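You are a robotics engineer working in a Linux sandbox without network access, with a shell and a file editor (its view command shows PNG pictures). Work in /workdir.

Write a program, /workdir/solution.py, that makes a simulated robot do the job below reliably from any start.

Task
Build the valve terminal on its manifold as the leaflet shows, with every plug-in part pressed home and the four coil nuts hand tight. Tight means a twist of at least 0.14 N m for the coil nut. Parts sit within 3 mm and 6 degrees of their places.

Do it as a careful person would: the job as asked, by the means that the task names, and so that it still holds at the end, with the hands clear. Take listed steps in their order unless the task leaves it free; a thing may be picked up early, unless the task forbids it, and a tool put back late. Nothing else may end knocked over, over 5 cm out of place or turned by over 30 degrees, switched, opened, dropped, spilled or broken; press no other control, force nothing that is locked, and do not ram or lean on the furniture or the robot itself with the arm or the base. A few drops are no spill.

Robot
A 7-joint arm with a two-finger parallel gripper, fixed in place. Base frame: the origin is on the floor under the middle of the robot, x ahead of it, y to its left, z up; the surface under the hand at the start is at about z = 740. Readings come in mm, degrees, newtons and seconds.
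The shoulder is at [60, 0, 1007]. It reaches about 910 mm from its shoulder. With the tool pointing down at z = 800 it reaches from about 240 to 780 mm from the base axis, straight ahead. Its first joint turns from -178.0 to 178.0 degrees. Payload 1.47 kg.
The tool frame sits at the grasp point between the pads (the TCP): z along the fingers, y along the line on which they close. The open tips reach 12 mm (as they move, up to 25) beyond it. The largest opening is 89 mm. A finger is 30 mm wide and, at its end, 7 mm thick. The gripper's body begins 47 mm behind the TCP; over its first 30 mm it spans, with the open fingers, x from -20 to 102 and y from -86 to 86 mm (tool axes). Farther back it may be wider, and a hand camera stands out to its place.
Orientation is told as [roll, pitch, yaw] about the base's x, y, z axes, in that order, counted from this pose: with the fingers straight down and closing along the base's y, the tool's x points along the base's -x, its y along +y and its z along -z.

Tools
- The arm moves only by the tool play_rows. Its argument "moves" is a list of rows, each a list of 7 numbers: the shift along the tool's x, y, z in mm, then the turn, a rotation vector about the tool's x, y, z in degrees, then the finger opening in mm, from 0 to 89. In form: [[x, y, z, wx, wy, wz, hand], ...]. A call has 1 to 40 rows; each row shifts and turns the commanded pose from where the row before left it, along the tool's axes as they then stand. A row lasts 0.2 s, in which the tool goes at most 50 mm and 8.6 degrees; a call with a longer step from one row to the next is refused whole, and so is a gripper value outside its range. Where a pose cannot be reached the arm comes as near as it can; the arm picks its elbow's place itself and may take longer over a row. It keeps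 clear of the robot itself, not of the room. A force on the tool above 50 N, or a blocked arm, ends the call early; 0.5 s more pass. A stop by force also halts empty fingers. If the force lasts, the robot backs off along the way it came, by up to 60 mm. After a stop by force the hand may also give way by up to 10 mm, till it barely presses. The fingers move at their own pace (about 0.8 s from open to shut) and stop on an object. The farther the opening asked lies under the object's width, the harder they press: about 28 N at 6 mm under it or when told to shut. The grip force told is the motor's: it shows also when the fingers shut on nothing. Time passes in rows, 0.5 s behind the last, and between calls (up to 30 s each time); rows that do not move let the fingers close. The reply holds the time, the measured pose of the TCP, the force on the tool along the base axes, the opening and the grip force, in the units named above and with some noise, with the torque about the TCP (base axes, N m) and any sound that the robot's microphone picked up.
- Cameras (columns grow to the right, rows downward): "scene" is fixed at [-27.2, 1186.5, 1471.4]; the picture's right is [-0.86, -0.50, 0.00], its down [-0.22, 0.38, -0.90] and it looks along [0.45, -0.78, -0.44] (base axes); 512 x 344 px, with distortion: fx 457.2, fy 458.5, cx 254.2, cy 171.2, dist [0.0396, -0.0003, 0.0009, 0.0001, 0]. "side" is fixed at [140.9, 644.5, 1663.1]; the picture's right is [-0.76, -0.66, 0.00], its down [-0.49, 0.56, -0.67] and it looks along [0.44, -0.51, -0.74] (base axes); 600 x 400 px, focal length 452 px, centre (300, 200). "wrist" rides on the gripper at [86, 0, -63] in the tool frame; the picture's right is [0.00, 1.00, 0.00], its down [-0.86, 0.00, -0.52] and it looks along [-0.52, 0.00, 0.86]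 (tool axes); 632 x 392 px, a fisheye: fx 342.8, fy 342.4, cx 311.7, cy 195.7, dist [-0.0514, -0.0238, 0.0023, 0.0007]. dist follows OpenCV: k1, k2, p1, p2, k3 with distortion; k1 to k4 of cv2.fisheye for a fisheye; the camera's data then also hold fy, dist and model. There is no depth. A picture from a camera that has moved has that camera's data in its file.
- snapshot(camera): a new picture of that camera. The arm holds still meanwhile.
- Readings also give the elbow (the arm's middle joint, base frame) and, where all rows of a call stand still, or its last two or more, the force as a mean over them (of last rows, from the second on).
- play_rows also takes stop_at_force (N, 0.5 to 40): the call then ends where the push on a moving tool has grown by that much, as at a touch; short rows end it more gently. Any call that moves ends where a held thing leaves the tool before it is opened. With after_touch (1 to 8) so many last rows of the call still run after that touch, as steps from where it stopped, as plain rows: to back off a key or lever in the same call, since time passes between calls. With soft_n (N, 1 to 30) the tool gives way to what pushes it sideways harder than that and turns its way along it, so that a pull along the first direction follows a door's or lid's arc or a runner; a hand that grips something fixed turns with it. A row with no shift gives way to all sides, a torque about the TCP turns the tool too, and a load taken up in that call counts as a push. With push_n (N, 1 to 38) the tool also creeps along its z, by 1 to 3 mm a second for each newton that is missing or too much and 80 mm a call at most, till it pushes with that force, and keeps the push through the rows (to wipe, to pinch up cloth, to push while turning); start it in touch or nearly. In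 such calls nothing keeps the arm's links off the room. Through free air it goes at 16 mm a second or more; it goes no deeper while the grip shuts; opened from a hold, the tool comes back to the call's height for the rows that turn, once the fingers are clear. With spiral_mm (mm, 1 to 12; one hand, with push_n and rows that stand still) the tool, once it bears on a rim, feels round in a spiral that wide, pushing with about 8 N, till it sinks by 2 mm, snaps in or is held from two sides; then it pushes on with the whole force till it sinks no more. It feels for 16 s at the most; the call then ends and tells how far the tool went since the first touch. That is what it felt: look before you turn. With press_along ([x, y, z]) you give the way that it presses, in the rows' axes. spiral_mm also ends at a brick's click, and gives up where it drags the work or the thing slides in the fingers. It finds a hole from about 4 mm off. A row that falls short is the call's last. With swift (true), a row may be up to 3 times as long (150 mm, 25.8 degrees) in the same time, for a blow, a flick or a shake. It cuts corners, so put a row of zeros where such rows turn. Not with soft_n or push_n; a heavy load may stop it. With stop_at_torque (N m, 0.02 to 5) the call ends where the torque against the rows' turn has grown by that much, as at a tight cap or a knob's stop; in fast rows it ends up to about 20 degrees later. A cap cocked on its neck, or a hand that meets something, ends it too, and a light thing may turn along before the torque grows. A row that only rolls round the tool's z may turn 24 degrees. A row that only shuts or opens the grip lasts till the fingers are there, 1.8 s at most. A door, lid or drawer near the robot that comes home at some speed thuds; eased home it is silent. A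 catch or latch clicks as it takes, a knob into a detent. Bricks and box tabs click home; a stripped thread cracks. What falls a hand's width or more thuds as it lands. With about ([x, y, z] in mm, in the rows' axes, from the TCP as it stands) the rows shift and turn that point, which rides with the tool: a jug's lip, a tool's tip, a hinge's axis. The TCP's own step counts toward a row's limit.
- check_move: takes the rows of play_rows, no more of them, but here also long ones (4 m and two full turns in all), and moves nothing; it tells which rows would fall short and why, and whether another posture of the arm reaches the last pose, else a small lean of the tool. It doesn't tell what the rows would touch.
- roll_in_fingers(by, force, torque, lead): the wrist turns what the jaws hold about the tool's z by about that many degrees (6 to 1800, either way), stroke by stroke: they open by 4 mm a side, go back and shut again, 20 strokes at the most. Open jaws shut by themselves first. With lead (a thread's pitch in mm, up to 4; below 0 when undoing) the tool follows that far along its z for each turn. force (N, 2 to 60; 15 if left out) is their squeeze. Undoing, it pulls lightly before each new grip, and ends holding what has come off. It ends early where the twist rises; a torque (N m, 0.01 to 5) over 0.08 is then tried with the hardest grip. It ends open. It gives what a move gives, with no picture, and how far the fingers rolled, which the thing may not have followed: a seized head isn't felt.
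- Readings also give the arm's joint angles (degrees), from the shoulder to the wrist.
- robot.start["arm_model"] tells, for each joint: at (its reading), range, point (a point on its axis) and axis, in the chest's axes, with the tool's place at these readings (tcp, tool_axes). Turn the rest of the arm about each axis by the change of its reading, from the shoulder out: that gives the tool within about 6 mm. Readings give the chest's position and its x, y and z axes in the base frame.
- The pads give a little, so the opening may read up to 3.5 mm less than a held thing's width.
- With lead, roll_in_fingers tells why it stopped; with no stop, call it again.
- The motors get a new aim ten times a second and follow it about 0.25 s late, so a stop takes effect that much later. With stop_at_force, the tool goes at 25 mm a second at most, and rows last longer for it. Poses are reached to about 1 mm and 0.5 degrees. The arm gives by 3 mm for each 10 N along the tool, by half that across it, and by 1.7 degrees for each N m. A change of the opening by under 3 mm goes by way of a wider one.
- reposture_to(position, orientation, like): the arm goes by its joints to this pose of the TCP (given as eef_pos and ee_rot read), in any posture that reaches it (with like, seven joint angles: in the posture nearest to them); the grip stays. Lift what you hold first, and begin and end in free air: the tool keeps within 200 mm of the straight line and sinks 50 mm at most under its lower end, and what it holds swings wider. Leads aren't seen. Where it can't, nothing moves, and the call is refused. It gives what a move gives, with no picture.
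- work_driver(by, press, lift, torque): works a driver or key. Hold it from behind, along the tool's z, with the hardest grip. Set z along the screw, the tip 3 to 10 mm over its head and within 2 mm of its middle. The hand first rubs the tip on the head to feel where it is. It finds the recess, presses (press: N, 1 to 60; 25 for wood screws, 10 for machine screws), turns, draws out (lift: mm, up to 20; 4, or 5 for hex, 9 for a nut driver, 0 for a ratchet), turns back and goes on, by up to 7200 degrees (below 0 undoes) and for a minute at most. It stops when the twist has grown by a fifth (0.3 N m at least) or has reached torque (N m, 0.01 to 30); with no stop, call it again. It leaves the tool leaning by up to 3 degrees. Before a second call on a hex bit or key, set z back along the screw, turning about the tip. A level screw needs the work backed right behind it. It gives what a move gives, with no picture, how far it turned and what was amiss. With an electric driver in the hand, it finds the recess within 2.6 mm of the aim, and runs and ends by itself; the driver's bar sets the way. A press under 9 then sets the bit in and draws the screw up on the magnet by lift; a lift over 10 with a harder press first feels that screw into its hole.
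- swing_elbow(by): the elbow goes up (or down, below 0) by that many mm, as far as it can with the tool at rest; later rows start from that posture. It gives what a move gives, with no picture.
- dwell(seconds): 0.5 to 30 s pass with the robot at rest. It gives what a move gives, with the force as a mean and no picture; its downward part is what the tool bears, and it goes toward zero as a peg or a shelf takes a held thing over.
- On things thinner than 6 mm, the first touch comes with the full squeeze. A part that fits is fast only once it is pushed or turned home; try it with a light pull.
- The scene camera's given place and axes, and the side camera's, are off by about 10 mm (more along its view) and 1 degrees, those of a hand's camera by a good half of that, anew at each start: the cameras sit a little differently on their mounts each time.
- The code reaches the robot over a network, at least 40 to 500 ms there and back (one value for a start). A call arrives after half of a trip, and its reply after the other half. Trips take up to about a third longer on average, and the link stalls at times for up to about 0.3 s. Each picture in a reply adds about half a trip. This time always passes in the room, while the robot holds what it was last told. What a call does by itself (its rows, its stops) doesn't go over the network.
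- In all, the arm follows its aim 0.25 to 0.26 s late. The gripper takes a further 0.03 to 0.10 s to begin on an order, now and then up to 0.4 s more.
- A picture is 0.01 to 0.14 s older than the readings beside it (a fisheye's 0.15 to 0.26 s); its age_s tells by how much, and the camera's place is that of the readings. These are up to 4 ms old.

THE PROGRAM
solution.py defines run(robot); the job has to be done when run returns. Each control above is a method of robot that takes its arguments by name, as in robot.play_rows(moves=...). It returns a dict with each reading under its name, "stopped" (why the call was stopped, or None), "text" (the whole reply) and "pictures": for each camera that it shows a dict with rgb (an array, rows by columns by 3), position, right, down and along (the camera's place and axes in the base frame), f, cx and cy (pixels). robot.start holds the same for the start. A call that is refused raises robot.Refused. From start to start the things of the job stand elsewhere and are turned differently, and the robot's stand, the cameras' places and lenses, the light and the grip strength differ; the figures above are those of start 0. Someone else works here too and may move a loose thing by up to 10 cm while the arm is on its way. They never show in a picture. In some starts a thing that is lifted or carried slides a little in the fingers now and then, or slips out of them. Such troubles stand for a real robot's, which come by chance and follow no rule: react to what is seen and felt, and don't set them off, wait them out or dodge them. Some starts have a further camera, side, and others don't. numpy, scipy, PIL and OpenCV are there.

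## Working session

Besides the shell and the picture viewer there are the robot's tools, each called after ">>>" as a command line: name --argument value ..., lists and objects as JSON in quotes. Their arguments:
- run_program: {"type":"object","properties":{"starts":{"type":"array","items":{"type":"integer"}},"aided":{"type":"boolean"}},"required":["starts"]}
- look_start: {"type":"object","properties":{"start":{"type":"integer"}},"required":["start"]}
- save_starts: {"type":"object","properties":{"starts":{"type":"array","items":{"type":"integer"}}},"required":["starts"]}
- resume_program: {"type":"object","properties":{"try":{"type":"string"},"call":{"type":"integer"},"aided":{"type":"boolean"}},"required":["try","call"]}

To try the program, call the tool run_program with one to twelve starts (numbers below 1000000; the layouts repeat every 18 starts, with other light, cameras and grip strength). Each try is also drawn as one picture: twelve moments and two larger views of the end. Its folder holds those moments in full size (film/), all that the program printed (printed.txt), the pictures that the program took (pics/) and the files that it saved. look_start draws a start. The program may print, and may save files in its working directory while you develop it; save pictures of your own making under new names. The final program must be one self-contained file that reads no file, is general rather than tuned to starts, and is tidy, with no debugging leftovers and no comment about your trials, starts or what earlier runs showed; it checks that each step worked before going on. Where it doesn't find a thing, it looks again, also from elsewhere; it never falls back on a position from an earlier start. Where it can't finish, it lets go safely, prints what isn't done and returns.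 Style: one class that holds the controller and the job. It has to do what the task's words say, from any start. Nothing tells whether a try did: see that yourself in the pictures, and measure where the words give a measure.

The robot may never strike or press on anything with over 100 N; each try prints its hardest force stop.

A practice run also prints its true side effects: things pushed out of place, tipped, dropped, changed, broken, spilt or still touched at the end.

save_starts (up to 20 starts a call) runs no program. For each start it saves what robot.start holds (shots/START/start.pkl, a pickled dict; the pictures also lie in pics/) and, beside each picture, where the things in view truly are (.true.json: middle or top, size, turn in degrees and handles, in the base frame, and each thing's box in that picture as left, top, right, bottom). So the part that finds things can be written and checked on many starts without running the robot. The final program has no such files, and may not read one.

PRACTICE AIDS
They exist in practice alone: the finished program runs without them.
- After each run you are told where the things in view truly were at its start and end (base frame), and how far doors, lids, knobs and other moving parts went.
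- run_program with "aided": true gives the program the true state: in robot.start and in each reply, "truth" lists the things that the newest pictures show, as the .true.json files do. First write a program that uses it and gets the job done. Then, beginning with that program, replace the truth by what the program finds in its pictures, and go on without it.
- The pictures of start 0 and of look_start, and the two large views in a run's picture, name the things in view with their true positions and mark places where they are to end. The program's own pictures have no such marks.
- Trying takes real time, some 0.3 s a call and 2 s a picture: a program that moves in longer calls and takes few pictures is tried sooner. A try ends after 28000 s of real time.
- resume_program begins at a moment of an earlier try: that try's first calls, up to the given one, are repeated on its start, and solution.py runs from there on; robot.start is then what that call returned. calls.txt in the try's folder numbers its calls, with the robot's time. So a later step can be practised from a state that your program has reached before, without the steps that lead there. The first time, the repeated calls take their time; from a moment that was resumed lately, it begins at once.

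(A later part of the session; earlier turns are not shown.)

View /workdir/v/m.png

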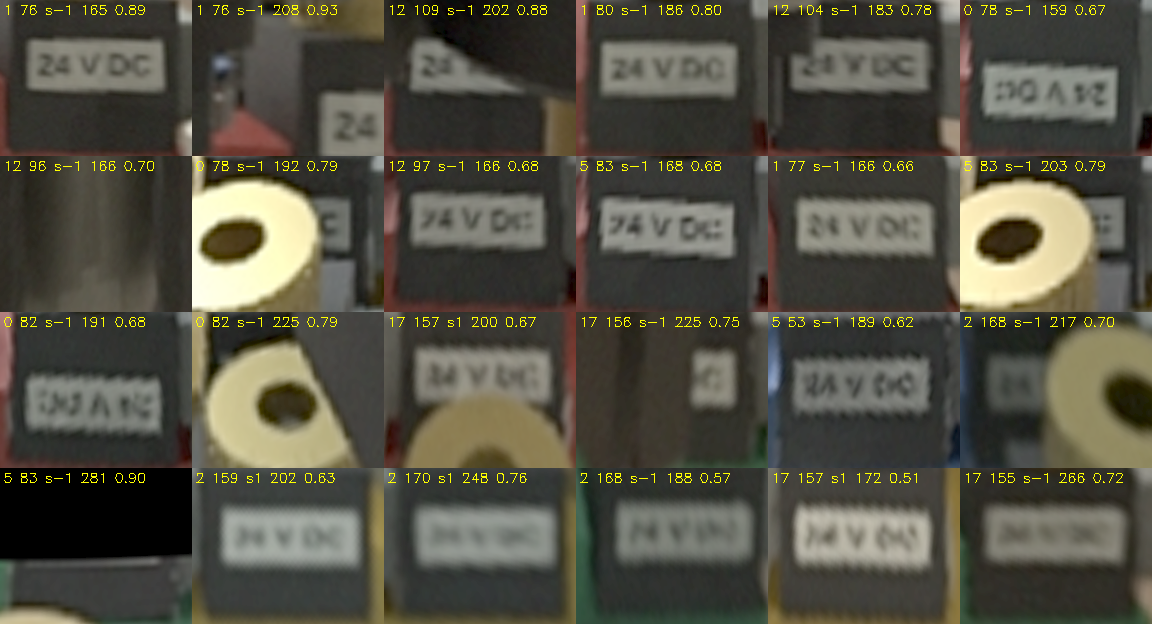

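```bash
cd /workdir; for s in 12 2; do echo "== $s"; grep -E "< (confirm|look_in_hand|inspect|survey|look_round|tighten)|!! build_in|====|> (park|drag)" runs/015_start$s/log.txt | sed -n '/nut ====/,/silencer ====/p' | cut -c1-200 | head -44; done
```

```text
== 12
 387    648  > build_in nut ========
 390    654    < confirm True met 0.92 rate 52 moved [ 0.3  0.4 -0. ] ERR [0.2 0.4 0.4] yaw 0.0 tilt 0/0 cpu 0.5
 398    667   !! build_in RuntimeError('it slipped out of the fingers')
 398    667  > build_in nut ========
 412    689   < look_round 7 missing {}  cpu 2.7
 415    698    < confirm True met 0.92 rate 49 moved [-0.1 -0.1 -0. ] ERR [0.2 0.3 0.4] yaw 0.0 tilt 0/0 cpu 0.5
 424    716   !! build_in RuntimeError('it slipped out of the fingers')
 424    716  > build_in nut ========
 438    737   < look_round 7 missing {}  cpu 2.6
 441    745    < confirm True met 0.78 rate 52 moved [-0.  -0.5 -0. ] ERR [-1.   0.2  0.4] yaw 0.0 tilt 0/0 cpu 0.5
 446    754   > park 
 450    764    < look_in_hand badly False met 0.77 moved [-0.  -0.   0.1] pitch 0.6 new ERR [-0.5  1.3  0.7] yaw 0.0 tilt 0/1 old ERR [-0.5  1.3  0.8] yaw 0.0 tilt 0/1 cpu 0.2
 458    775  > build_in nut ========
 461    785    < confirm True met 0.92 rate 51 moved [-0.  -1.6 -0. ] ERR [-0.1  0.3  0.3] yaw 0.0 tilt 0/0 cpu 0.4
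 470    805    < look_in_hand badly False met 0.82 moved [-0.9  0.   3.2] pitch -0.5 new ERR [ 0.6 -0.6 -1.1] yaw 0.0 tilt 1/0 old ERR [-0.3 -0.3  2.1] yaw 0.0 tilt 0/0 cpu 0.1
 520    910   < tighten True coil ERR [0.5 0.8 0.2] yaw 1.0 tilt 0/0 nut ERR [ 0.  -0.2  0.2] yaw 0.0 tilt 0/0 cpu 0.2
 530    924   < inspect [-0.3 -0.3] met 0.71 ERR [ 0.  -0.2  0.2] yaw 0.0 tilt 0/0 cpu 0.4
 530    924  > build_in nut ========
 533    931    < confirm True met 1.00 rate 48 moved [ 0.6 -0.2 -0. ] ERR [-0.4  0.2  0.4] yaw 0.0 tilt 0/0 cpu 0.6
 539    942   > park 
 543    947    < look_in_hand badly False met 0.60 moved [-0.  -0.   0.1] pitch 0.2 new ERR [ 0.2 -0.3  0.4] yaw 0.0 tilt 0/0 old ERR [ 0.2 -0.3  0.5] yaw 0.0 tilt 0/0 cpu 0.2
 549    956  > build_in nut ========
 552    966    < confirm True met 0.88 rate 51 moved [ 0.3 -0.1 -0. ] ERR [0.1 0.7 0.3] yaw 0.0 tilt 0/0 cpu 0.5
 560    981    < look_in_hand badly False met 0.71 moved [-0.2  0.  -0.1] pitch -0.0 new ERR [-0.5  0.3 -0. ] yaw 0.0 tilt 0/0 old ERR [-0.7  0.4 -0.1] yaw 0.0 tilt 0/0 cpu 0.1
 606   1084   < tighten True coil ERR [-0.5 -0.2  0.2] yaw -0.0 tilt 0/0 nut ERR [ 0.  -0.2  0.2] yaw 0.0 tilt 0/0 cpu 0.2
 617   1099   < inspect [-0.1  0.3] met 0.83 ERR [ 0.  -0.2  0.2] yaw 0.0 tilt 0/0 cpu 0.4
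 617   1099  > build_in nut ========
 620   1103    < confirm True met 0.87 rate 44 moved [ 0.4  0.3 -0. ] ERR [0.7 0.3 0.2] yaw 0.0 tilt 90/90 cpu 0.6
 628   1117   > park 
 632   1123    < look_in_hand badly False met 0.67 moved [-0.1 -0.   0.1] pitch -0.1 new ERR [-0.2 -0.5  0. ] yaw 0.0 tilt 90/90 old ERR [-0.2 -0.4  0.1] yaw 0.0 tilt 90/90 cpu 0.2
 638   1132  > build_in nut ========
 641   1136    < confirm True met 0.57 rate 48 moved [ 3.2  2.5 -0. ] ERR [0.1 1.3 0.2] yaw 0.0 tilt 90/90 cpu 0.4
 647   1146   > park 
 651   1153    < look_in_hand badly False met 0.78 moved [-0.1 -0.   0.1] pitch 0.7 new ERR [-0.5  0.3  1.3] yaw 0.0 tilt 1/0 old ERR [-0.5  0.3  1.4] yaw 0.0 tilt 0/0 cpu 0.1
 656   1161  > build_in nut ========
 659   1168    < confirm True met 0.86 rate 53 moved [ 0.8 -0.5 -0. ] ERR [-0.3  0.4  0.3] yaw 0.0 tilt 0/0 cpu 0.4
 667   1182    < look_in_hand badly False met 0.69 moved [0.  0.  0.1] pitch -0.2 new ERR [-0.4  0.9  0.7] yaw 0.0 tilt 0/0 old ERR [-0.4  0.9  0.8] yaw 0.0 tilt 0/0 cpu 0.1
 715   1285   < tighten True coil ERR [0.5 0.8 0.2] yaw 1.0 tilt 0/0 nut ERR [-0.   0.8  0.2] yaw 0.0 tilt 0/0 cpu 0.2
 725   1299   < inspect [-0.1 -0.4] met 0.75 ERR [-0.   0.8  0.2] yaw 0.0 tilt 0/0 cpu 0.5
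 725   1299  > build_in nut ========
 728   1303    < confirm True met 0.77 rate 47 moved [ 0.   0.3 -0. ] ERR [0.  0.2 0.2] yaw 0.0 tilt 90/90 cpu 0.6
 736   1316   > park 
 740   1321    < look_in_hand badly False met 0.75 moved [0.  0.  0.2] pitch 0.1 new ERR [0.6 0.1 0. ] yaw 0.0 tilt 90/90 old ERR [0.6 0.1 0.2] yaw 0.0 tilt 90/90 cpu 0.2
 745   1329  > build_in nut ========
== 2
 737   1501  > build_in nut ========
 740   1508    < confirm True met 0.80 rate 48 moved [ 0.3  0.8 -0. ] ERR [-0.2  0.5  0.3] yaw 0.0 tilt 0/0 cpu 0.4
 763   1552    < look_round 7 missing {}  cpu 2.1
 763   1552   !! build_in RuntimeError('the fingers did not close on it')
 763   1552  > build_in nut ========
 766   1565    < confirm True met 0.90 rate 51 moved [ 0.1  0.5 -0. ] ERR [0.1 0.9 0.3] yaw 0.0 tilt 0/0 cpu 0.4
 775   1584    < look_in_hand badly False met 0.72 moved [-0.  -0.   0.1] pitch 2.7 new ERR [-1.  -0.4  0.3] yaw 0.0 tilt 3/0 old ERR [-1.  -0.4  0.4] yaw 0.0 tilt 0/0 cpu 0.1
 829   1712   < tighten True coil ERR [-0.3  1.   0.1] yaw 1.0 tilt 0/0 nut ERR [0.2 0.  0.1] yaw 0.0 tilt 0/0 cpu 0.1
 840   1731   < inspect [-0.  -0.2] met 0.81 ERR [0.2 0.  0.1] yaw 0.0 tilt 0/0 cpu 0.3
 840   1731  > build_in nut ========
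 843   1738    < confirm True met 0.90 rate 45 moved [-0.3 -0.5 -0. ] ERR [-0.7 -0.7  0.3] yaw 0.0 tilt 0/0 cpu 0.4
 853   1762    < look_in_hand badly False met 0.74 moved [-1.1  0.   6. ] pitch -2.5 new ERR [ 0.8 -0.5 -0.5] yaw 0.0 tilt 3/0 old ERR [-0.3 -0.2  5.5] yaw 0.0 tilt 0/0 cpu 0.1
 862   1783   !! build_in RuntimeError('it slipped out of the fingers')
 862   1783  > build_in nut ========
 876   1809   < look_round 6 missing {}  cpu 1.8
 879   1817    < confirm True met 0.37 rate 38 moved [ 2.4 -2.  -0. ] ERR [ 2.2 -1.9 -0.9] yaw 0.0 tilt 93/2 cpu 0.4
 885   1829   > park 
 889   1838    < look_in_hand badly False met 0.54 moved [-0.3 -0.  -2.3] pitch 10.5 new ERR [-0.9  0.2  0.4] yaw 0.0 tilt 11/27 old ERR [ 1.2 -0.4 -0.6] yaw 0.0 tilt 0/27 cpu 0.1
 895   1848  > build_in nut ========
 898   1854    < confirm False met 0.19 rate -38 moved [0. 0. 0.] ERR [-17.8   0.  -53.7] yaw 0.0 tilt 0/0 cpu 0.2
 912   1880    < look_round 5 missing {'nut': 1}  cpu 1.2
 912   1880   !! build_in RuntimeError('it is not where it was')
 912   1880  > build_in nut ========
 993   2025   < survey 5 missing {'nut': 1}  cpu 11.5
 996   2042    < confirm True met 0.83 rate 50 moved [ 0.3  0.  -0. ] ERR [-0.2  0.3  0.3] yaw 0.0 tilt 0/0 cpu 0.4
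1005   2059   !! build_in RuntimeError('it slipped out of the fingers')
1005   2059  > build_in nut ========
1019   2086   < look_round 5 missing {'nut': 1}  cpu 1.8
1100   2232   < survey 5 missing {'nut': 1}  cpu 11.5
1103   2250    < confirm True met 0.73 rate 40 moved [ 0.7 -0.  -0. ] ERR [ 0.4 -0.   0.3] yaw 0.0 tilt 0/0 cpu 0.4
1114   2273    < look_in_hand badly False met 0.57 moved [-0.2 -0.  -0. ] pitch 0.8 new ERR [-0.9 -0.3 -0.1] yaw 0.0 tilt 1/1 old ERR [-1.  -0.3 -0.1] yaw 0.0 tilt 0/1 cpu 0.1
1126   2304   !! build_in RuntimeError('it is not on its thread')
1126   2304  > build_in nut ========
1140   2330   < look_round 4 missing {'nut': 2}  cpu 1.5
1221   2476   < survey 4 missing {'nut': 2}  cpu 17.2
1221   2476   > drag 
1242   2542    < look_round 4 missing {'nut': 2}  cpu 2.7
1242   2542   !! build_in RuntimeError('there was no room to grasp it')
1242   2542  > build_in nut ========
1323   2690   < survey 4 missing {'nut': 2}  cpu 16.0
1326   2712    < confirm True met 0.90 rate 41 moved [ 0.2  0.3 -0. ] ERR [-0.5  0.9  0.3] yaw 0.0 tilt 0/0 cpu 0.5
1337   2733    < look_in_hand badly False met 0.68 moved [-0.1 -0.  -0. ] pitch -0.0 new ERR [-0.8 -0.1  0.5] yaw 0.0 tilt 0/0 old ERR [-0.9 -0.1  0.5] yaw 0.0 tilt 0/0 cpu 0.2
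1352   2768   !! build_in RuntimeError('it is not on its thread')
1352   2768  > build_in nut ========
```

```bash
cd /workdir; awk '$1>=846 && $1<=900' runs/015_start2/log.txt | grep -v picture | cut -c1-235 | head -60; echo; awk '$1>=745 && $1<=900' runs/015_start12/log.txt | grep -E "< |> (start|tight)|push_n|torque" | cut -c1-200 | head -30
```

```text
 846   1744    . {'moves': 2} [420.4, -398.2, 839.4] [0.0, 0.0, 73.2] F [0.1, 0.4, -0.1] Tz -0.01 w 40.1 0.0  
 847   1748    . {'moves': 4, 'stop_at_force': 6} [419.8, -397.9, 769.2] [0.0, 0.0, 73.2] F [0.3, -0.3, -0.3] Tz 0.0 w 40.1 0.1  
 848   1750    . {'moves': 2} [419.8, -397.9, 769.2] [0.0, 0.0, 73.2] F [0.1, -0.04, 0.01] Tz 0.0 w 21.9 27.7  
 849   1752    . {'moves': 4} [419.2, -398.7, 784.9] [0.0, 0.0, 73.2] F [-0.3, 0.4, -0.8] Tz 0.01 w 21.6 27.7  
 849   1752   > bring_over 
 851   1761    . {'moves': 40} [549.3, 79.7, 899.5] [-0.1, 0.0, -15.2] F [-0.14, 0.24, -0.46] Tz -0.03 w 21.0 28.1  
 852   1762    . {'moves': 1} [549.3, 79.7, 899.4] [-0.1, 0.0, -15.2] F [-0.1, 0.17, -0.37] Tz -0.01 w 21.0 27.8  
 852   1762    > look_in_hand 
 853   1762    < look_in_hand badly False met 0.74 moved [-1.1  0.   6. ] pitch -2.5 new ERR [ 0.8 -0.5 -0.5] yaw 0.0 tilt 3/0 old ERR [-0.3 -0.2  5.5] yaw 0.0 tilt 0/0 cpu 0.1
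 855   1766    . {'moves': 7} [549.2, 80.7, 906.1] [-0.1, 2.3, -15.2] F [-0.07, 0.03, -0.05] Tz -0.01 w 21.0 28.1  
 856   1768    . {'moves': 2, 'stop_at_force': 3} [549.5, 80.6, 875.8] [-0.1, 2.3, -15.2] F [-0.2, -0.2, -1.1] Tz 0.04 w 21.0 27.7  
 857   1770    . {'moves': 2, 'stop_at_force': 3} [549.4, 80.6, 866.2] [0.3, 2.6, -15.2] F [0.7, 1.3, -0.4] Tz -0.01 w 21.0 27.7  
 858   1772    . {'moves': 2, 'stop_at_force': 3} [549.6, 79.4, 865.1] [-0.3, 2.6, -14.7] F [0.0, 0.1, 0.2] Tz 0.03 w 21.0 27.7  
 859   1773    . {'moves': 2, 'stop_at_force': 3} [549.6, 79.3, 866.1] [-0.1, 2.5, -14.7] F [-0.6, 0.3, 0.0] Tz 0.02 w 21.0 28.2  
 860   1774    . {'moves': 2, 'stop_at_force': 3} [550.2, 80.0, 865.6] [0.3, 2.2, -15.1] F [-0.8, 0.7, -0.7] Tz 0.01 w 21.0 28.5  
 860   1774   > start_nut 
 861   1776    . {'moves': 6, 'push_n': 3} [549.8, 79.5, 863.6] [0.3, 2.2, -15.2] F [-1.02, -0.31, 1.94] Tz 0.01 w 21.0 28.1  
 862   1783    . {'moves': 40, 'push_n': 3, 'stop_at_torque': 0.1} [548.6, 80.9, 865.9] [-0.3, 2.5, 135.9] F [0.8, 0.4, 0.6] Tz 0.01 w 0.1 22.6 STOP stopped in row 27: the held thing left the tool; the commanded pose is now the measure
 862   1783    !! start_nut RuntimeError('it slipped out of the fingers')
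 862   1783   !! build_in RuntimeError('it slipped out of the fingers')
 862   1783  > build_in nut ========
 862   1783   > look_round [ 14.  47. 126.]
 863   1784    . {'moves': 2} [548.2, 80.7, 869.2] [-0.3, 2.6, 136.0] F [0.3, -0.1, 0.5] Tz -0.02 w 0.1 22.6  
 864   1786    . {'moves': 2} [548.2, 80.7, 869.0] [-0.3, 2.5, 136.0] F [-0.12, 0.07, 0.08] Tz 0.01 w 88.8 0.1  
 866   1792    . {'moves': 18} [544.7, 46.0, 888.9] [5.7, 0.4, 59.7] F [0.14, -0.22, -0.1] Tz 0.0 w 88.8 0.0  
 869   1797    . {'moves': 17} [578.8, 63.8, 887.9] [3.8, 0.3, 132.8] F [-0.08, -0.12, -0.16] Tz 0.01 w 88.8 0.1  
 872   1804    . {'moves': 22} [570.1, 106.7, 888.5] [-4.0, 0.2, -114.0] F [-0.2, -0.16, 0.18] Tz 0.0 w 88.8 0.0  
 875   1809    . {'moves': 17} [534.0, 111.5, 888.5] [-5.9, 0.5, -40.5] F [-0.07, -0.22, 0.02] Tz 0.0 w 88.8 0.1  
 876   1809   < look_round 6 missing {}  cpu 1.8
 876   1809   > plan_grasps 
 876   1809   < plan_grasps 176 cpu 0.2
 876   1809   > pick 
 876   1809    > reachable_grasp 
 877   1809    < reachable_grasp nut [17. 46. 94.] cost 9.6 lean 60 tilt 33 twist 300 w 22/27 hold [20.3  0.  24.7] cpu 0.1
 878   1817    . {'moves': 12} [505.7, 117.7, 911.1] [6.7, -32.6, -50.8] F [0.21, 0.18, 0.25] Tz 0.0 w 50.1 0.2  
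 878   1817    > confirm nut [17. 46. 94.]
 879   1817    < confirm True met 0.37 rate 38 moved [ 2.4 -2.  -0. ] ERR [ 2.2 -1.9 -0.9] yaw 0.0 tilt 93/2 cpu 0.4
 880   1819    . {'moves': 2} [537.8, 89.0, 912.7] [6.6, -32.7, -47.5] F [-0.3, 0.3, 0.3] Tz -0.01 w 26.8 0.1  
 881   1821    . {'moves': 2} [535.4, 89.8, 912.9] [6.7, -32.7, -47.0] F [1.1, 0.2, 0.1] Tz -0.01 w 26.8 0.1  
 882   1822    . {'moves': 2} [536.5, 88.3, 914.2] [7.1, -32.4, -47.5] F [0.4, -0.4, -0.5] Tz -0.03 w 26.8 0.1  
 883   1826    . {'moves': 3, 'stop_at_force': 6} [538.0, 90.3, 850.8] [7.1, -32.4, -47.5] F [0.4, 0.2, -0.2] Tz -0.01 w 26.8 0.1  
 884   1827    . {'moves': 2} [537.9, 89.6, 851.1] [6.9, -32.5, -47.4] F [-0.75, -0.67, 1.23] Tz -0.01 w 22.3 28.1  
 885   1829    . {'moves': 4} [537.7, 90.7, 867.0] [6.9, -32.5, -47.4] F [0.5, -0.1, -2.4] Tz 0.01 w 21.5 28.0  
 885   1829   > bring_over 
 885   1829   > park 
 888   1838    . {'moves': 32} [316.7, 478.3, 832.6] [0.2, 60.2, 165.3] F [-0.27, 0.17, -2.25] Tz 0.0 w 21.6 27.5  
 888   1838    > look_in_hand 
 889   1838    < look_in_hand badly False met 0.54 moved [-0.3 -0.  -2.3] pitch 10.5 new ERR [-0.9  0.2  0.4] yaw 0.0 tilt 11/27 old ERR [ 1.2 -0.4 -0.6] yaw 0.0 tilt 0/27 cpu 0.1
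 890   1840    . {'moves': 3} [323.3, 477.7, 817.0] [-1.2, 50.7, 163.8] F [-2.2, -4.5, 16.5] Tz -0.09 w 21.6 28.2  
 891   1842    . {'moves': 2} [321.1, 478.9, 814.2] [-1.1, 50.1, 164.1] F [-2.7, -6.5, 30.2] Tz -0.1 w 21.6 28.6  
 892   1843    . {'moves': 2} [323.1, 479.7, 814.4] [-0.9, 50.1, 164.4] F [-0.1, 1.4, -0.1] Tz 0.04 w 21.6 27.6 STOP stopped in row 2: the force on the tool passed its limit at 51 N (the readings are from af {'stops so far': '1, the ha
 893   1844    . {'moves': 2, 'stop_at_force': 3} [321.2, 480.0, 814.3] [-0.9, 50.1, 164.5] F [-1.3, -1.0, 0.6] Tz 0.01 w 21.6 27.9 STOP stopped in row 1: the force on the tool changed by as much as was asked; the commanded pos {'stops
 894   1846    . {'moves': 2} [321.3, 480.1, 814.3] [-0.9, 50.1, 164.5] F [0.0, -0.1, 0.23] Tz -0.04 w 29.6 0.0  {'stops so far': '1, the hardest at 51 N'}
 895   1848    . {'moves': 3} [321.0, 481.1, 885.6] [-0.9, 50.0, 164.5] F [-0.1, 0.4, -0.2] Tz 0.01 w 29.6 0.2  {'stops so far': '1, the hardest at 51 N'}
 895   1848  > build_in nut ========
 895   1848   > plan_grasps 
 895   1848   < plan_grasps 315 cpu 0.5
 895   1848   > pick 
 895   1848    > reachable_grasp 
 896   1848    < reachable_grasp nut [-200.  440.    6.] cost 0.3 lean 0 tilt 0 twist 30 w 22/40 hold [ 0.   0.  29.4] cpu 0.1

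 745   1329   < plan_grasps 69 cpu 0.4
 746   1329    < reachable_grasp nut [-180.  280.   11.] cost 10.8 lean 60 tilt 30 twist 358 w 22/40 hold [20.3  0.  24.7] cpu 0.2
 748   1338    < confirm True met 0.66 rate 40 moved [-2.9 -0.4 -0. ] ERR [-0.7 -1.6  0.2] yaw 0.0 tilt 90/90 cpu 0.6
 756   1356    < look_in_hand badly False met 0.34 moved [0. 0. 0.] pitch -0.0 new ERR [0.1 0.8 2. ] yaw 0.0 tilt 0/178 old ERR [0.1 0.8 2. ] yaw 0.0 tilt 0/178 cpu 0.2
 762   1365   < plan_grasps 141 cpu 0.3
 763   1365    < reachable_grasp nut [-180.  280.    6.] cost 0.3 lean 0 tilt 0 twist 228 w 22/40 hold [ 0.   0.  29.4] cpu 0.2
 765   1373    < confirm True met 0.82 rate 53 moved [-0.7 -0.4 -0. ] ERR [-0.6  0.5  0.4] yaw 0.0 tilt 0/180 cpu 0.5
 773   1388    < look_in_hand badly False met 0.71 moved [-2.1 -0.   2. ] pitch -2.2 new ERR [ 1.2 -1.3 -1.5] yaw 0.0 tilt 2/180 old ERR [-0.6 -0.2  0.5] yaw 0.0 tilt 0/180 cpu 0.2
 779   1396   > start_nut 
 780   1398    . {'moves': 6, 'push_n': 3} [547.9, -107.5, 855.2] [0.0, 2.1, -30.2] F [0.16, -0.3, -0.13] Tz 0.0 w 21.2 27.7  
 781   1406    . {'moves': 40, 'push_n': 3, 'stop_at_torque': 0.1} [547.4, -109.2, 851.6] [0.1, 2.4, 19.9] F [-0.07, 1.05, 3.57] Tz 0.02 w 21.2 27.8  
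 782   1408   > tighten 
 787   1420    . {'moves': 17, 'push_n': 3, 'stop_at_torque': 0.08} [549.1, -107.9, 848.9] [-0.1, -0.2, 2.5] F [-0.81, -0.21, 2.56] Tz 0.05 w 21.2 9.0  
 792   1432    . {'moves': 17, 'push_n': 3, 'stop_at_torque': 0.08} [548.9, -107.8, 849.9] [-0.1, -0.2, 2.4] F [-0.35, 0.32, 2.54] Tz -0.02 w 21.2 10.9  
 799   1446    . {'moves': 17, 'push_n': 3, 'stop_at_torque': 0.08} [548.9, -107.8, 849.4] [-0.1, -0.2, 2.5] F [-0.26, 0.42, 2.89] Tz -0.01 w 21.4 10.9  
 804   1459    . {'moves': 17, 'push_n': 3, 'stop_at_torque': 0.08} [548.6, -108.7, 849.9] [0.3, 0.1, 2.4] F [-0.09, 0.22, 2.62] Tz 0.05 w 21.2 10.4  
 809   1471    . {'moves': 17, 'push_n': 3, 'stop_at_torque': 0.08} [548.5, -107.9, 849.6] [-0.1, 0.2, 2.5] F [-0.45, -0.03, 2.55] Tz 0.03 w 21.3 11.3  
 817   1486    . {'moves': 17, 'push_n': 3, 'stop_at_torque': 0.08} [548.6, -108.3, 849.5] [0.0, -0.5, 2.2] F [-0.15, -0.27, 1.87] Tz 0.02 w 21.1 11.0  
 822   1498    . {'moves': 17, 'push_n': 3, 'stop_at_torque': 0.08} [548.9, -107.9, 849.7] [0.1, 0.2, 2.8] F [-0.59, -0.33, 2.74] Tz 0.0 w 21.1 11.2  
 827   1510    . {'moves': 17, 'push_n': 3, 'stop_at_torque': 0.08} [549.0, -108.1, 849.9] [-0.1, -0.2, 2.4] F [-0.32, -0.38, 3.31] Tz 0.0 w 21.3 11.1  
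 834   1525    . {'moves': 17, 'push_n': 3, 'stop_at_torque': 0.08} [549.6, -108.5, 849.4] [-0.1, -0.3, 2.2] F [-0.97, -0.3, 2.82] Tz -0.02 w 21.0 10.6  
 840   1538    . {'moves': 17, 'push_n': 3, 'stop_at_torque': 0.08} [548.8, -108.3, 849.4] [0.1, -0.3, 2.5] F [-0.03, 0.02, 3.32] Tz -0.01 w 21.0 11.0  
 847   1553    . {'moves': 17, 'push_n': 3, 'stop_at_torque': 0.08} [548.9, -108.1, 850.0] [0.1, -0.3, 2.4] F [-0.22, -0.47, 3.36] Tz 0.01 w 21.5 11.2  
 854   1567    . {'moves': 17, 'push_n': 3, 'stop_at_torque': 0.08} [549.6, -108.7, 849.6] [0.0, -0.2, 2.7] F [-0.43, 0.3, 3.07] Tz 0.0 w 21.2 11.2  
 861   1581    . {'moves': 17, 'push_n': 3, 'stop_at_torque': 0.08} [548.6, -108.0, 849.3] [-0.2, 0.1, 2.8] F [-0.98, -0.6, 1.91] Tz -0.01 w 21.4 10.8  
 866   1594    . {'moves': 17, 'push_n': 3, 'stop_at_torque': 0.08} [549.4, -108.7, 850.1] [-0.1, -0.1, 2.0] F [-0.44, -0.22, 2.99] Tz 0.02 w 21.5 10.8  
 868   1596   < tighten False coil ERR [ 0.5 -0.2  0.1] yaw 2.0 tilt 0/0 nut ERR [-1.   0.8  0.1] yaw 0.0 tilt 0/180 cpu 0.3
 872   1608    . {'moves': 8, 'push_n': 16} [549.7, -108.2, 858.2] [0.1, -0.1, 179.7] F [-5.65, 0.72, 14.08] Tz -0.05 w 0.1 22.1  
 878   1614   < inspect [-1.4 -0.4] met 0.71 ERR [-1.  -0.2  0.1] yaw 0.0 tilt 0/180 cpu 0.3
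 878   1614   < plan_grasps 206 cpu 0.3
```

```bash
cd /workdir; for s in 17 9 1 5 12 2; do echo "== $s"; grep -B60 "!! pick RuntimeError('the fingers did not" runs/015_start$s/log.txt | grep -E -A1 "< reachable|'stop_at_force': 6" | grep -v -E "^--|> confirm" | awk '/reachable/{print; getline; next} {print}' | cut -c1-215 | head -$([ $s = 17 ] && echo 33 || echo 9); done
```

```text
== 17
  61     88    < reachable_grasp bus module [266. 275.  26.] cost 8.0 lean 38 tilt 38 twist 162 w 64/82 hold [ 0.  -8.4 33. ] cpu 0.2
  69    124    . {'moves': 3, 'stop_at_force': 6} [792.6, 359.2, 773.8] [-0.1, 37.4, -172.3] F [0.1, 0.0, -0.2] Tz -0.01 w 82.0 0.1  
  70    125    . {'moves': 2} [792.7, 358.9, 774.6] [0.0, 37.5, -172.2] F [0.06, 0.01, 1.16] Tz 0.06 w 72.5 27.8  
  87    154    < reachable_grasp bus module [266. 276.  26.] cost 7.9 lean 38 tilt 38 twist 162 w 64/82 hold [ 0.  -6.6 30.6] cpu 0.2
  93    173    . {'moves': 3, 'stop_at_force': 6} [791.9, 359.3, 769.2] [0.2, 37.3, -171.5] F [0.9, -0.2, -0.3] Tz 0.03 w 82.5 0.0  
  94    175    . {'moves': 2} [791.9, 359.2, 769.6] [0.2, 37.3, -171.5] F [-0.17, -0.29, 0.1] Tz -0.02 w 72.3 28.1  
 111    203    < reachable_grasp bus module [266. 277.  26.] cost 7.9 lean 38 tilt 38 twist 162 w 64/82 hold [ 0.  -6.6 30.6] cpu 0.2
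 115    220    . {'moves': 3, 'stop_at_force': 6} [790.9, 360.4, 767.8] [0.2, 37.4, -171.6] F [-0.2, 0.3, -0.1] Tz 0.01 w 81.9 0.0  
 116    221    . {'moves': 2} [791.0, 360.4, 768.1] [0.2, 37.4, -171.6] F [0.32, -0.19, 0.35] Tz 0.01 w 81.9 0.0  
 132    248    < reachable_grasp bus module [266. 277.  26.] cost 7.9 lean 38 tilt 38 twist 162 w 64/82 hold [ 0.  -6.6 30.6] cpu 0.2
 138    266    . {'moves': 3, 'stop_at_force': 6} [792.0, 360.6, 771.9] [0.2, 37.5, -171.4] F [-0.7, 0.4, 0.1] Tz 0.0 w 81.9 0.0  
 139    268    . {'moves': 2} [792.0, 360.4, 772.1] [0.2, 37.5, -171.4] F [-0.11, 0.28, 0.09] Tz 0.02 w 72.1 27.5  
 156    296    < reachable_grasp bus module [266. 278.  26.] cost 7.8 lean 30 tilt 30 twist 175 w 64/80 hold [ 0.  -6.7 45.7] cpu 0.2
 162    315    . {'moves': 3, 'stop_at_force': 6} [794.1, 357.3, 785.7] [0.2, 30.1, -159.9] F [0.3, -0.5, 0.9] Tz 0.02 w 80.0 0.0  
 163    316    . {'moves': 2} [793.0, 357.1, 786.3] [0.1, 30.1, -159.9] F [0.0, 0.03, 0.23] Tz -0.05 w 69.6 27.2  
 180    345    < reachable_grasp bus module [266. 276.  26.] cost 7.8 lean 30 tilt 30 twist 174 w 64/80 hold [  0.  -14.5  41.2] cpu 0.1
 187    364    . {'moves': 3, 'stop_at_force': 6} [787.0, 355.5, 780.4] [0.4, 29.9, -160.0] F [0.9, -0.4, -0.4] Tz -0.01 w 79.7 0.0  
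 188    366    . {'moves': 2} [787.0, 355.3, 780.9] [0.3, 30.0, -160.0] F [0.08, 0.21, 0.02] Tz 0.0 w 69.3 27.2  
 205    394    < reachable_grasp bus module [266. 276.  26.] cost 7.9 lean 30 tilt 30 twist 174 w 64/80 hold [  0.  -14.5  41.2] cpu 0.2
 209    410    . {'moves': 3, 'stop_at_force': 6} [787.4, 354.3, 784.1] [0.1, 29.9, -160.5] F [0.6, 0.6, 0.4] Tz 0.01 w 80.0 0.1  
 210    412    . {'moves': 2} [787.4, 354.5, 784.4] [0.1, 29.9, -160.5] F [-0.03, 0.18, 0.23] Tz 0.0 w 68.8 27.7  
 227    441    < reachable_grasp bus module [267. 276.  26.] cost 7.9 lean 30 tilt 30 twist 173 w 64/80 hold [  0.  -13.4  45.3] cpu 0.2
 234    461    . {'moves': 3, 'stop_at_force': 6} [787.2, 356.4, 784.6] [-0.3, 29.6, -161.2] F [0.6, -0.9, -0.6] Tz 0.0 w 79.6 0.1  
 235    462    . {'moves': 2} [787.3, 356.0, 785.1] [-0.3, 29.6, -161.2] F [-0.02, -0.09, 0.73] Tz 0.01 w 68.8 27.1  
 252    491    < reachable_grasp bus module [266. 277.  26.] cost 7.7 lean 30 tilt 30 twist 173 w 64/80 hold [ 0.  -4.7 42.2] cpu 0.2
 258    509    . {'moves': 3, 'stop_at_force': 6} [792.3, 357.6, 781.0] [-0.3, 29.6, -161.6] F [0.1, 0.8, 0.3] Tz 0.03 w 80.0 0.2  
 259    510    . {'moves': 2} [792.3, 357.6, 781.3] [-0.3, 29.6, -161.6] F [-0.1, -0.19, 0.01] Tz 0.03 w 80.0 0.0  
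 315    612    < reachable_grasp blanking plate [111.  18.  10.] cost 0.5 lean 0 tilt 0 twist 175 w 22/40 hold [ 0.   0.  30.9] cpu 0.1
 319    622    . {'moves': 4, 'stop_at_force': 6} [644.7, 99.8, 770.0] [0.0, 0.1, -175.8] F [0.0, -0.2, 0.4] Tz 0.01 w 39.3 0.0  
 320    624    . {'moves': 2} [644.7, 99.7, 769.9] [0.0, 0.1, -175.8] F [0.14, -0.08, -0.1] Tz 0.01 w 21.7 27.8  
 338    649    < reachable_grasp blue valve [ 20. 302.  31.] cost 0.8 lean 0 tilt 0 twist 261 w 64/82 hold [ 0.   0.  25.9] cpu 0.1
 344    664    . {'moves': 4, 'stop_at_force': 6} [557.8, 383.2, 771.7] [-0.1, -0.1, -60.8] F [0.8, -1.0, 0.0] Tz 0.02 w 81.3 0.0  
 345    665    . {'moves': 2} [557.8, 383.3, 771.9] [0.0, -0.1, -60.8] F [0.13, 0.14, -0.29] Tz 0.02 w 81.3 0.0  
== 9
  61     92    < reachable_grasp bus module [-74. 483.  26.] cost 0.5 lean 0 tilt 0 twist 43 w 34/52 hold [ 0.   0.  37.4] cpu 0.2
  67    127    . {'moves': 4, 'stop_at_force': 6} [463.2, 565.6, 776.9] [0.0, -0.2, 98.3] F [-0.2, -0.1, -0.3] Tz 0.01 w 51.9 0.1  
  68    129    . {'moves': 2} [463.3, 565.5, 777.0] [0.0, -0.1, 98.3] F [0.12, -0.05, 0.01] Tz -0.02 w 51.9 0.1  
 142    262    . {'moves': 4, 'stop_at_force': 6} [404.9, 396.5, 765.4] [0.2, 0.2, 101.8] F [-0.8, 0.3, -0.1] Tz 0.02 w 81.7 0.1  
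 143    263    . {'moves': 2} [405.0, 396.6, 765.5] [0.2, 0.2, 101.8] F [-0.08, -0.2, -0.16] Tz -0.03 w 63.9 22.7  
 163    291    < reachable_grasp green valve [282. 255.  27.] cost 9.9 lean 53 tilt 53 twist 135 w 64/85 hold [  0.  -12.1  28.9] cpu 0.2
 171    310    . {'moves': 3, 'stop_at_force': 6} [806.4, 341.7, 768.5] [0.5, 52.7, 160.3] F [-0.1, -0.2, 0.3] Tz 0.01 w 85.0 0.0  
 172    312    . {'moves': 2} [806.4, 341.5, 769.0] [0.0, 52.3, 159.9] F [-0.01, 0.14, -0.27] Tz -0.03 w 67.6 22.6  
 189    342    < reachable_grasp green valve [282. 254.  27.] cost 9.8 lean 53 tilt 53 twist 135 w 64/85 hold [  0.  -12.1  28.9] cpu 0.2
== 1
 135    217    < reachable_grasp green valve [98. 82. 28.] cost 1.4 lean 0 tilt 0 twist 155 w 22/40 hold [-14.    0.   36.4] cpu 0.1
 140    230    . {'moves': 4, 'stop_at_force': 6} [618.7, 217.2, 776.9] [0.0, -0.2, 176.0] F [0.2, 0.3, 0.1] Tz 0.01 w 39.8 0.0  
 141    231    . {'moves': 2} [618.7, 217.1, 777.0] [0.1, -0.1, 176.0] F [0.1, -0.19, 0.14] Tz 0.0 w 22.0 28.1  
 158    253    < reachable_grasp yellow valve [262. 253.  27.] cost 6.6 lean 45 tilt 45 twist 144 w 9/27 hold [15.  -9.  64.5] cpu 0.2
 163    264    . {'moves': 3, 'stop_at_force': 6} [785.5, 374.7, 811.0] [-0.1, 45.2, 171.1] F [-1.7, -0.4, 1.6] Tz 0.0 w 26.6 0.1 STOP stopped in row 3: the force on the tool changed by as much as was asked; the com
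 164    265    . {'moves': 2} [785.5, 374.9, 811.0] [-0.1, 45.2, 171.1] F [-0.45, -0.83, 0.77] Tz -0.03 w 26.6 0.0  
== 5
 288    496    . {'moves': 4, 'stop_at_force': 6} [507.4, -336.0, 781.6] [0.0, -0.1, -90.7] F [0.7, -0.9, -0.2] Tz 0.0 w 41.4 0.0  
 289    497    . {'moves': 2} [507.5, -336.3, 781.7] [0.0, -0.1, -90.7] F [0.31, -0.02, 0.09] Tz 0.01 w 24.0 27.7  
 317    544    < reachable_grasp coil [78. 80. 13.] cost 1.4 lean 0 tilt 0 twist 160 w 24/42 hold [ 0.   0.  38.9] cpu 0.2
 321    553    . {'moves': 4, 'stop_at_force': 6} [617.2, 160.5, 776.7] [-0.1, 0.1, 176.2] F [-0.7, 0.6, -0.4] Tz 0.02 w 41.9 0.0  
 322    554    . {'moves': 2} [617.3, 160.5, 777.0] [-0.1, 0.2, 176.3] F [-0.18, 0.22, -0.23] Tz -0.03 w 41.9 0.1  
== 12
 879   1614    < reachable_grasp silencer [183. -98.  24.] cost 0.2 lean 0 tilt 0 twist 36 w 16/34 hold [ 0.  0. 45.] cpu 0.1
 884   1628    . {'moves': 4, 'stop_at_force': 6} [716.5, -114.2, 786.6] [0.0, -0.2, 26.6] F [-0.6, -0.1, -0.5] Tz -0.02 w 34.1 0.1  
 885   1630    . {'moves': 2} [716.4, -114.3, 786.7] [0.0, -0.2, 26.6] F [-0.08, 0.0, 0.02] Tz 0.01 w 15.8 28.2  
 903   1653    < reachable_grasp silencer [   5. -505.    8.] cost 9.1 lean 97 tilt 8 twist 135 w 16/34 hold [22.9  0.  26. ] cpu 0.1
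 908   1664    . {'moves': 4, 'stop_at_force': 6} [538.9, -523.8, 772.3] [0.2, 7.9, 86.8] F [0.1, 0.6, 1.0] Tz 0.03 w 33.6 0.0  
 909   1666    . {'moves': 2} [538.9, -523.8, 772.4] [0.2, 7.9, 86.8] F [0.03, 0.16, -0.01] Tz -0.03 w 0.1 22.7  
== 2
 717   1455    . {'moves': 4, 'stop_at_force': 6} [329.9, -463.3, 780.2] [0.1, -0.3, 140.2] F [0.3, -0.5, -0.4] Tz -0.01 w 42.5 0.0  
 718   1457    . {'moves': 2} [330.0, -463.2, 780.4] [0.1, -0.3, 140.2] F [0.02, -0.14, 0.03] Tz -0.02 w 24.0 27.7  
 738   1501    < reachable_grasp nut [137.  -7.   6.] cost 0.3 lean 0 tilt 0 twist 217 w 22/40 hold [ 0.   0.  29.4] cpu 0.2
 746   1520    . {'moves': 4, 'stop_at_force': 6} [671.3, 27.7, 768.0] [0.2, -0.1, -140.8] F [-0.5, -0.5, 0.7] Tz -0.01 w 39.9 0.2  
 747   1522    . {'moves': 2} [671.3, 27.8, 768.2] [0.2, 0.0, -140.8] F [0.11, 0.23, 0.07] Tz -0.03 w 0.2 22.5  
```

```bash
cd /workdir; awk '$1>=337 && $1<=346' runs/015_start17/log.txt | cut -c1-200; echo; awk '$1>=61 && $1<=70' runs/015_start17/log.txt | cut -c1-200 | tail -14;  echo; awk '$1>=738 && $1<=747' runs/015_start2/log.txt | cut -c1-200; echo; grep -m3 -B12 "!! bring_over RuntimeError('the arm does not\|!! park RuntimeError('the arm does" runs/015_start9/log.txt | cut -c1-330 | head -24
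```

```text
 337    649    picture 73
 337    649   < inspect [ 0.8 -0.1] met 0.87 ERR [ 0.1 -0.2  0.1] yaw -0.0 tilt 0/0 cpu 0.4
 337    649  > build_in blue valve ========
 337    649   > plan_grasps 
 337    649   < plan_grasps 107 cpu 0.4
 337    649   > pick 
 337    649    > reachable_grasp 
 338    649    < reachable_grasp blue valve [ 20. 302.  31.] cost 0.8 lean 0 tilt 0 twist 261 w 64/82 hold [ 0.   0.  25.9] cpu 0.1
 339    656    . {'moves': 23} [551.8, 388.5, 839.9] [0.0, -0.1, -60.9] F [0.04, 0.14, -0.5] Tz -0.04 w 81.3 0.1  
 339    656    > confirm blue valve [ 20. 302.  31.]
 340    656     picture 74
 340    656    < confirm True met 0.70 rate 51 moved [ 0.1 -0.3 -0. ] ERR [ 0.1 -0.5 -0.4] yaw 0.3 tilt 0/0 cpu 0.3
 341    658    . {'moves': 2} [554.5, 383.9, 839.9] [0.0, -0.1, -61.0] F [0.0, -0.1, 0.1] Tz -0.01 w 81.3 0.1  
 342    659    . {'moves': 2} [555.3, 384.7, 840.2] [-0.2, 0.4, -60.5] F [0.6, -0.6, -0.3] Tz -0.01 w 81.3 0.0  
 343    660    . {'moves': 2} [554.2, 385.7, 839.8] [0.0, -0.1, -60.8] F [0.2, 0.5, 0.3] Tz -0.02 w 81.3 0.0  
 344    664    . {'moves': 4, 'stop_at_force': 6} [557.8, 383.2, 771.7] [-0.1, -0.1, -60.8] F [0.8, -1.0, 0.0] Tz 0.02 w 81.3 0.0  
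 345    665    . {'moves': 2} [557.8, 383.3, 771.9] [0.0, -0.1, -60.8] F [0.13, 0.14, -0.29] Tz 0.02 w 81.3 0.0  
 346    667    . {'moves': 3} [557.0, 385.5, 849.4] [0.0, -0.1, -60.8] F [-0.7, 0.2, 0.5] Tz -0.02 w 81.3 0.1  
 346    667    > look_round [ 20. 302.  31.]

  61     88    < reachable_grasp bus module [266. 275.  26.] cost 8.0 lean 38 tilt 38 twist 162 w 64/82 hold [ 0.  -8.4 33. ] cpu 0.2
  62    114    . {'moves': 26} [750.3, 348.4, 830.1] [-0.1, 37.4, -171.9] F [-0.18, 0.07, 0.09] Tz 0.0 w 82.0 0.0  
  62    114    > confirm bus module [266. 275.  26.]
  63    114     picture 21
  63    114    < confirm True met 0.88 rate 49 moved [-0.1 -0.1  0. ] ERR [-0.1  0.4  0.1] yaw -0.2 tilt 0/0 cpu 0.2
  64    116    . {'moves': 2} [791.4, 359.2, 833.9] [-0.1, 37.4, -172.3] F [0.2, -0.6, 0.8] Tz -0.03 w 82.0 0.0  
  65    117    . {'moves': 2} [792.4, 356.9, 833.1] [-0.1, 37.4, -172.3] F [1.1, 0.0, -0.7] Tz -0.02 w 82.0 0.0  
  66    118    . {'moves': 2} [790.4, 357.4, 832.2] [0.4, 37.7, -172.0] F [0.3, 0.4, -1.0] Tz 0.02 w 82.0 0.1  
  67    119    . {'moves': 2} [792.5, 357.2, 833.0] [-0.1, 37.4, -171.8] F [-0.4, -0.5, -0.5] Tz 0.0 w 82.0 0.0  
  68    120    . {'moves': 2} [792.5, 357.0, 832.7] [-0.1, 37.4, -172.3] F [0.5, -0.3, 1.0] Tz 0.02 w 82.0 0.1  
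  69    124    . {'moves': 3, 'stop_at_force': 6} [792.6, 359.2, 773.8] [-0.1, 37.4, -172.3] F [0.1, 0.0, -0.2] Tz -0.01 w 82.0 0.1  
  70    125    . {'moves': 2} [792.7, 358.9, 774.6] [0.0, 37.5, -172.2] F [0.06, 0.01, 1.16] Tz 0.06 w 72.5 27.8  

 738   1501    < reachable_grasp nut [137.  -7.   6.] cost 0.3 lean 0 tilt 0 twist 217 w 22/40 hold [ 0.   0.  29.4] cpu 0.2
 739   1508    . {'moves': 12} [671.1, 22.8, 839.6] [-0.4, 0.0, -140.8] F [0.38, -0.02, -0.29] Tz 0.01 w 50.1 0.1  
 739   1508    > confirm nut [137.  -7.   6.]
 740   1508     picture 158
 740   1508    < confirm True met 0.80 rate 48 moved [ 0.3  0.8 -0. ] ERR [-0.2  0.5  0.3] yaw 0.0 tilt 0/0 cpu 0.4
 741   1510    . {'moves': 2} [672.0, 26.9, 839.7] [0.1, -0.1, -140.8] F [0.4, 0.4, 0.4] Tz 0.02 w 39.9 0.1  
 742   1512    . {'moves': 2} [672.7, 27.7, 839.7] [0.1, -0.1, -140.8] F [-0.4, -0.1, -0.2] Tz -0.03 w 39.9 0.1  
 743   1513    . {'moves': 2} [671.2, 28.0, 838.6] [0.1, -0.1, -140.8] F [-0.2, 0.5, 0.1] Tz -0.02 w 39.9 0.0  
 744   1514    . {'moves': 2} [672.4, 27.1, 840.9] [-0.2, 0.0, -140.4] F [0.2, 0.5, -0.5] Tz 0.03 w 39.9 0.0  
 745   1516    . {'moves': 2} [671.3, 27.9, 838.8] [0.2, -0.1, -140.8] F [0.7, -0.4, -0.2] Tz 0.02 w 39.9 0.1  
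 746   1520    . {'moves': 4, 'stop_at_force': 6} [671.3, 27.7, 768.0] [0.2, -0.1, -140.8] F [-0.5, -0.5, 0.7] Tz -0.01 w 39.9 0.2  
 747   1522    . {'moves': 2} [671.3, 27.8, 768.2] [0.2, 0.0, -140.8] F [0.11, 0.23, 0.07] Tz -0.03 w 0.2 22.5  

 245    469   > park 
 246    469    . check would fall short: row 1, 2 (row 1: the arm is stretched; short by 33.0 mm and 0.0 degrees; another posture of the arm reaches the last pose)
 247    469    . check would fall short: row 1, 2 (row 1: the arm is stretched; short by 33.0 mm and 0.0 degrees; another posture of the arm reaches the last pose)
 248    469    . check would fall short: row 1, 2 (row 1: the arm is stretched; short by 33.0 mm and 0.0 degrees; another posture of the arm reaches the last pose)
 249    469    . check would fall short: row 1, 2 (row 1: the arm is stretched; short by 34.0 mm and 0.0 degrees; another posture of the arm reaches the last pose)
 250    469    . check would fall short: row 1, 2 (row 1: the arm is stretched; short by 33.0 mm and 0.0 degrees; another posture of the arm reaches the last pose)
 251    469    . check would fall short: row 1, 2 (row 1: the arm is stretched; short by 33.0 mm and 0.0 degrees; another posture of the arm reaches the last pose)
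 252    469    . check would fall short: row 1, 2 (row 1: the arm is stretched; short by 33.0 mm and 0.0 degrees; another posture of the arm reaches the last pose)
 253    469    . check would fall short: row 1, 2 (row 1: the arm is stretched; short by 33.0 mm and 0.0 degrees; another posture of the arm reaches the last pose)
 254    469    . check would fall short: row 1, 2 (row 1: the arm is stretched; short by 33.0 mm and 0.0 degrees; another posture of the arm reaches the last pose)
 255    469    . check would fall short: row 1, 2 (row 1: the arm is stretched; short by 33.0 mm and 0.0 degrees; another posture of the arm reaches the last pose)
 256    469    . check would fall short: row 1, 2 (row 1: the arm is stretched; short by 33.0 mm and 0.0 degrees; another posture of the arm reaches the last pose)
 256    469    !! park RuntimeError('the arm does not get there')
--
 256    469   > park 
 257    469    . check would fall short: row 1, 2 (row 1: the arm is stretched; short by 33.0 mm and 0.0 degrees; another posture of the arm reaches the last pose)
 258    469    . check would fall short: row 1, 2 (row 1: the arm is stretched; short by 33.0 mm and 0.0 degrees; another posture of the arm reaches the last pose)
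 259    469    . check would fall short: row 1, 2 (row 1: the arm is stretched; short by 33.0 mm and 0.0 degrees; another posture of the arm reaches the last pose)
 260    469    . check would fall short: row 1, 2 (row 1: the arm is stretched; short by 34.0 mm and 0.0 degrees; another posture of the arm reaches the last pose)
 261    469    . check would fall short: row 1, 2 (row 1: the arm is stretched; short by 33.0 mm and 0.0 degrees; another posture of the arm reaches the last pose)
 262    469    . check would fall short: row 1, 2 (row 1: the arm is stretched; short by 33.0 mm and 0.0 degrees; another posture of the arm reaches the last pose)
 263    469    . check would fall short: row 1, 2 (row 1: the arm is stretched; short by 33.0 mm and 0.0 degrees; another posture of the arm reaches the last pose)
 264    469    . check would fall short: row 1, 2 (row 1: the arm is stretched; short by 33.0 mm and 0.0 degrees; another posture of the arm reaches the last pose)
 265    469    . check would fall short: row 1, 2 (row 1: the arm is stretched; short by 33.0 mm and 0.0 degrees; another posture of the arm reaches the last pose)
```

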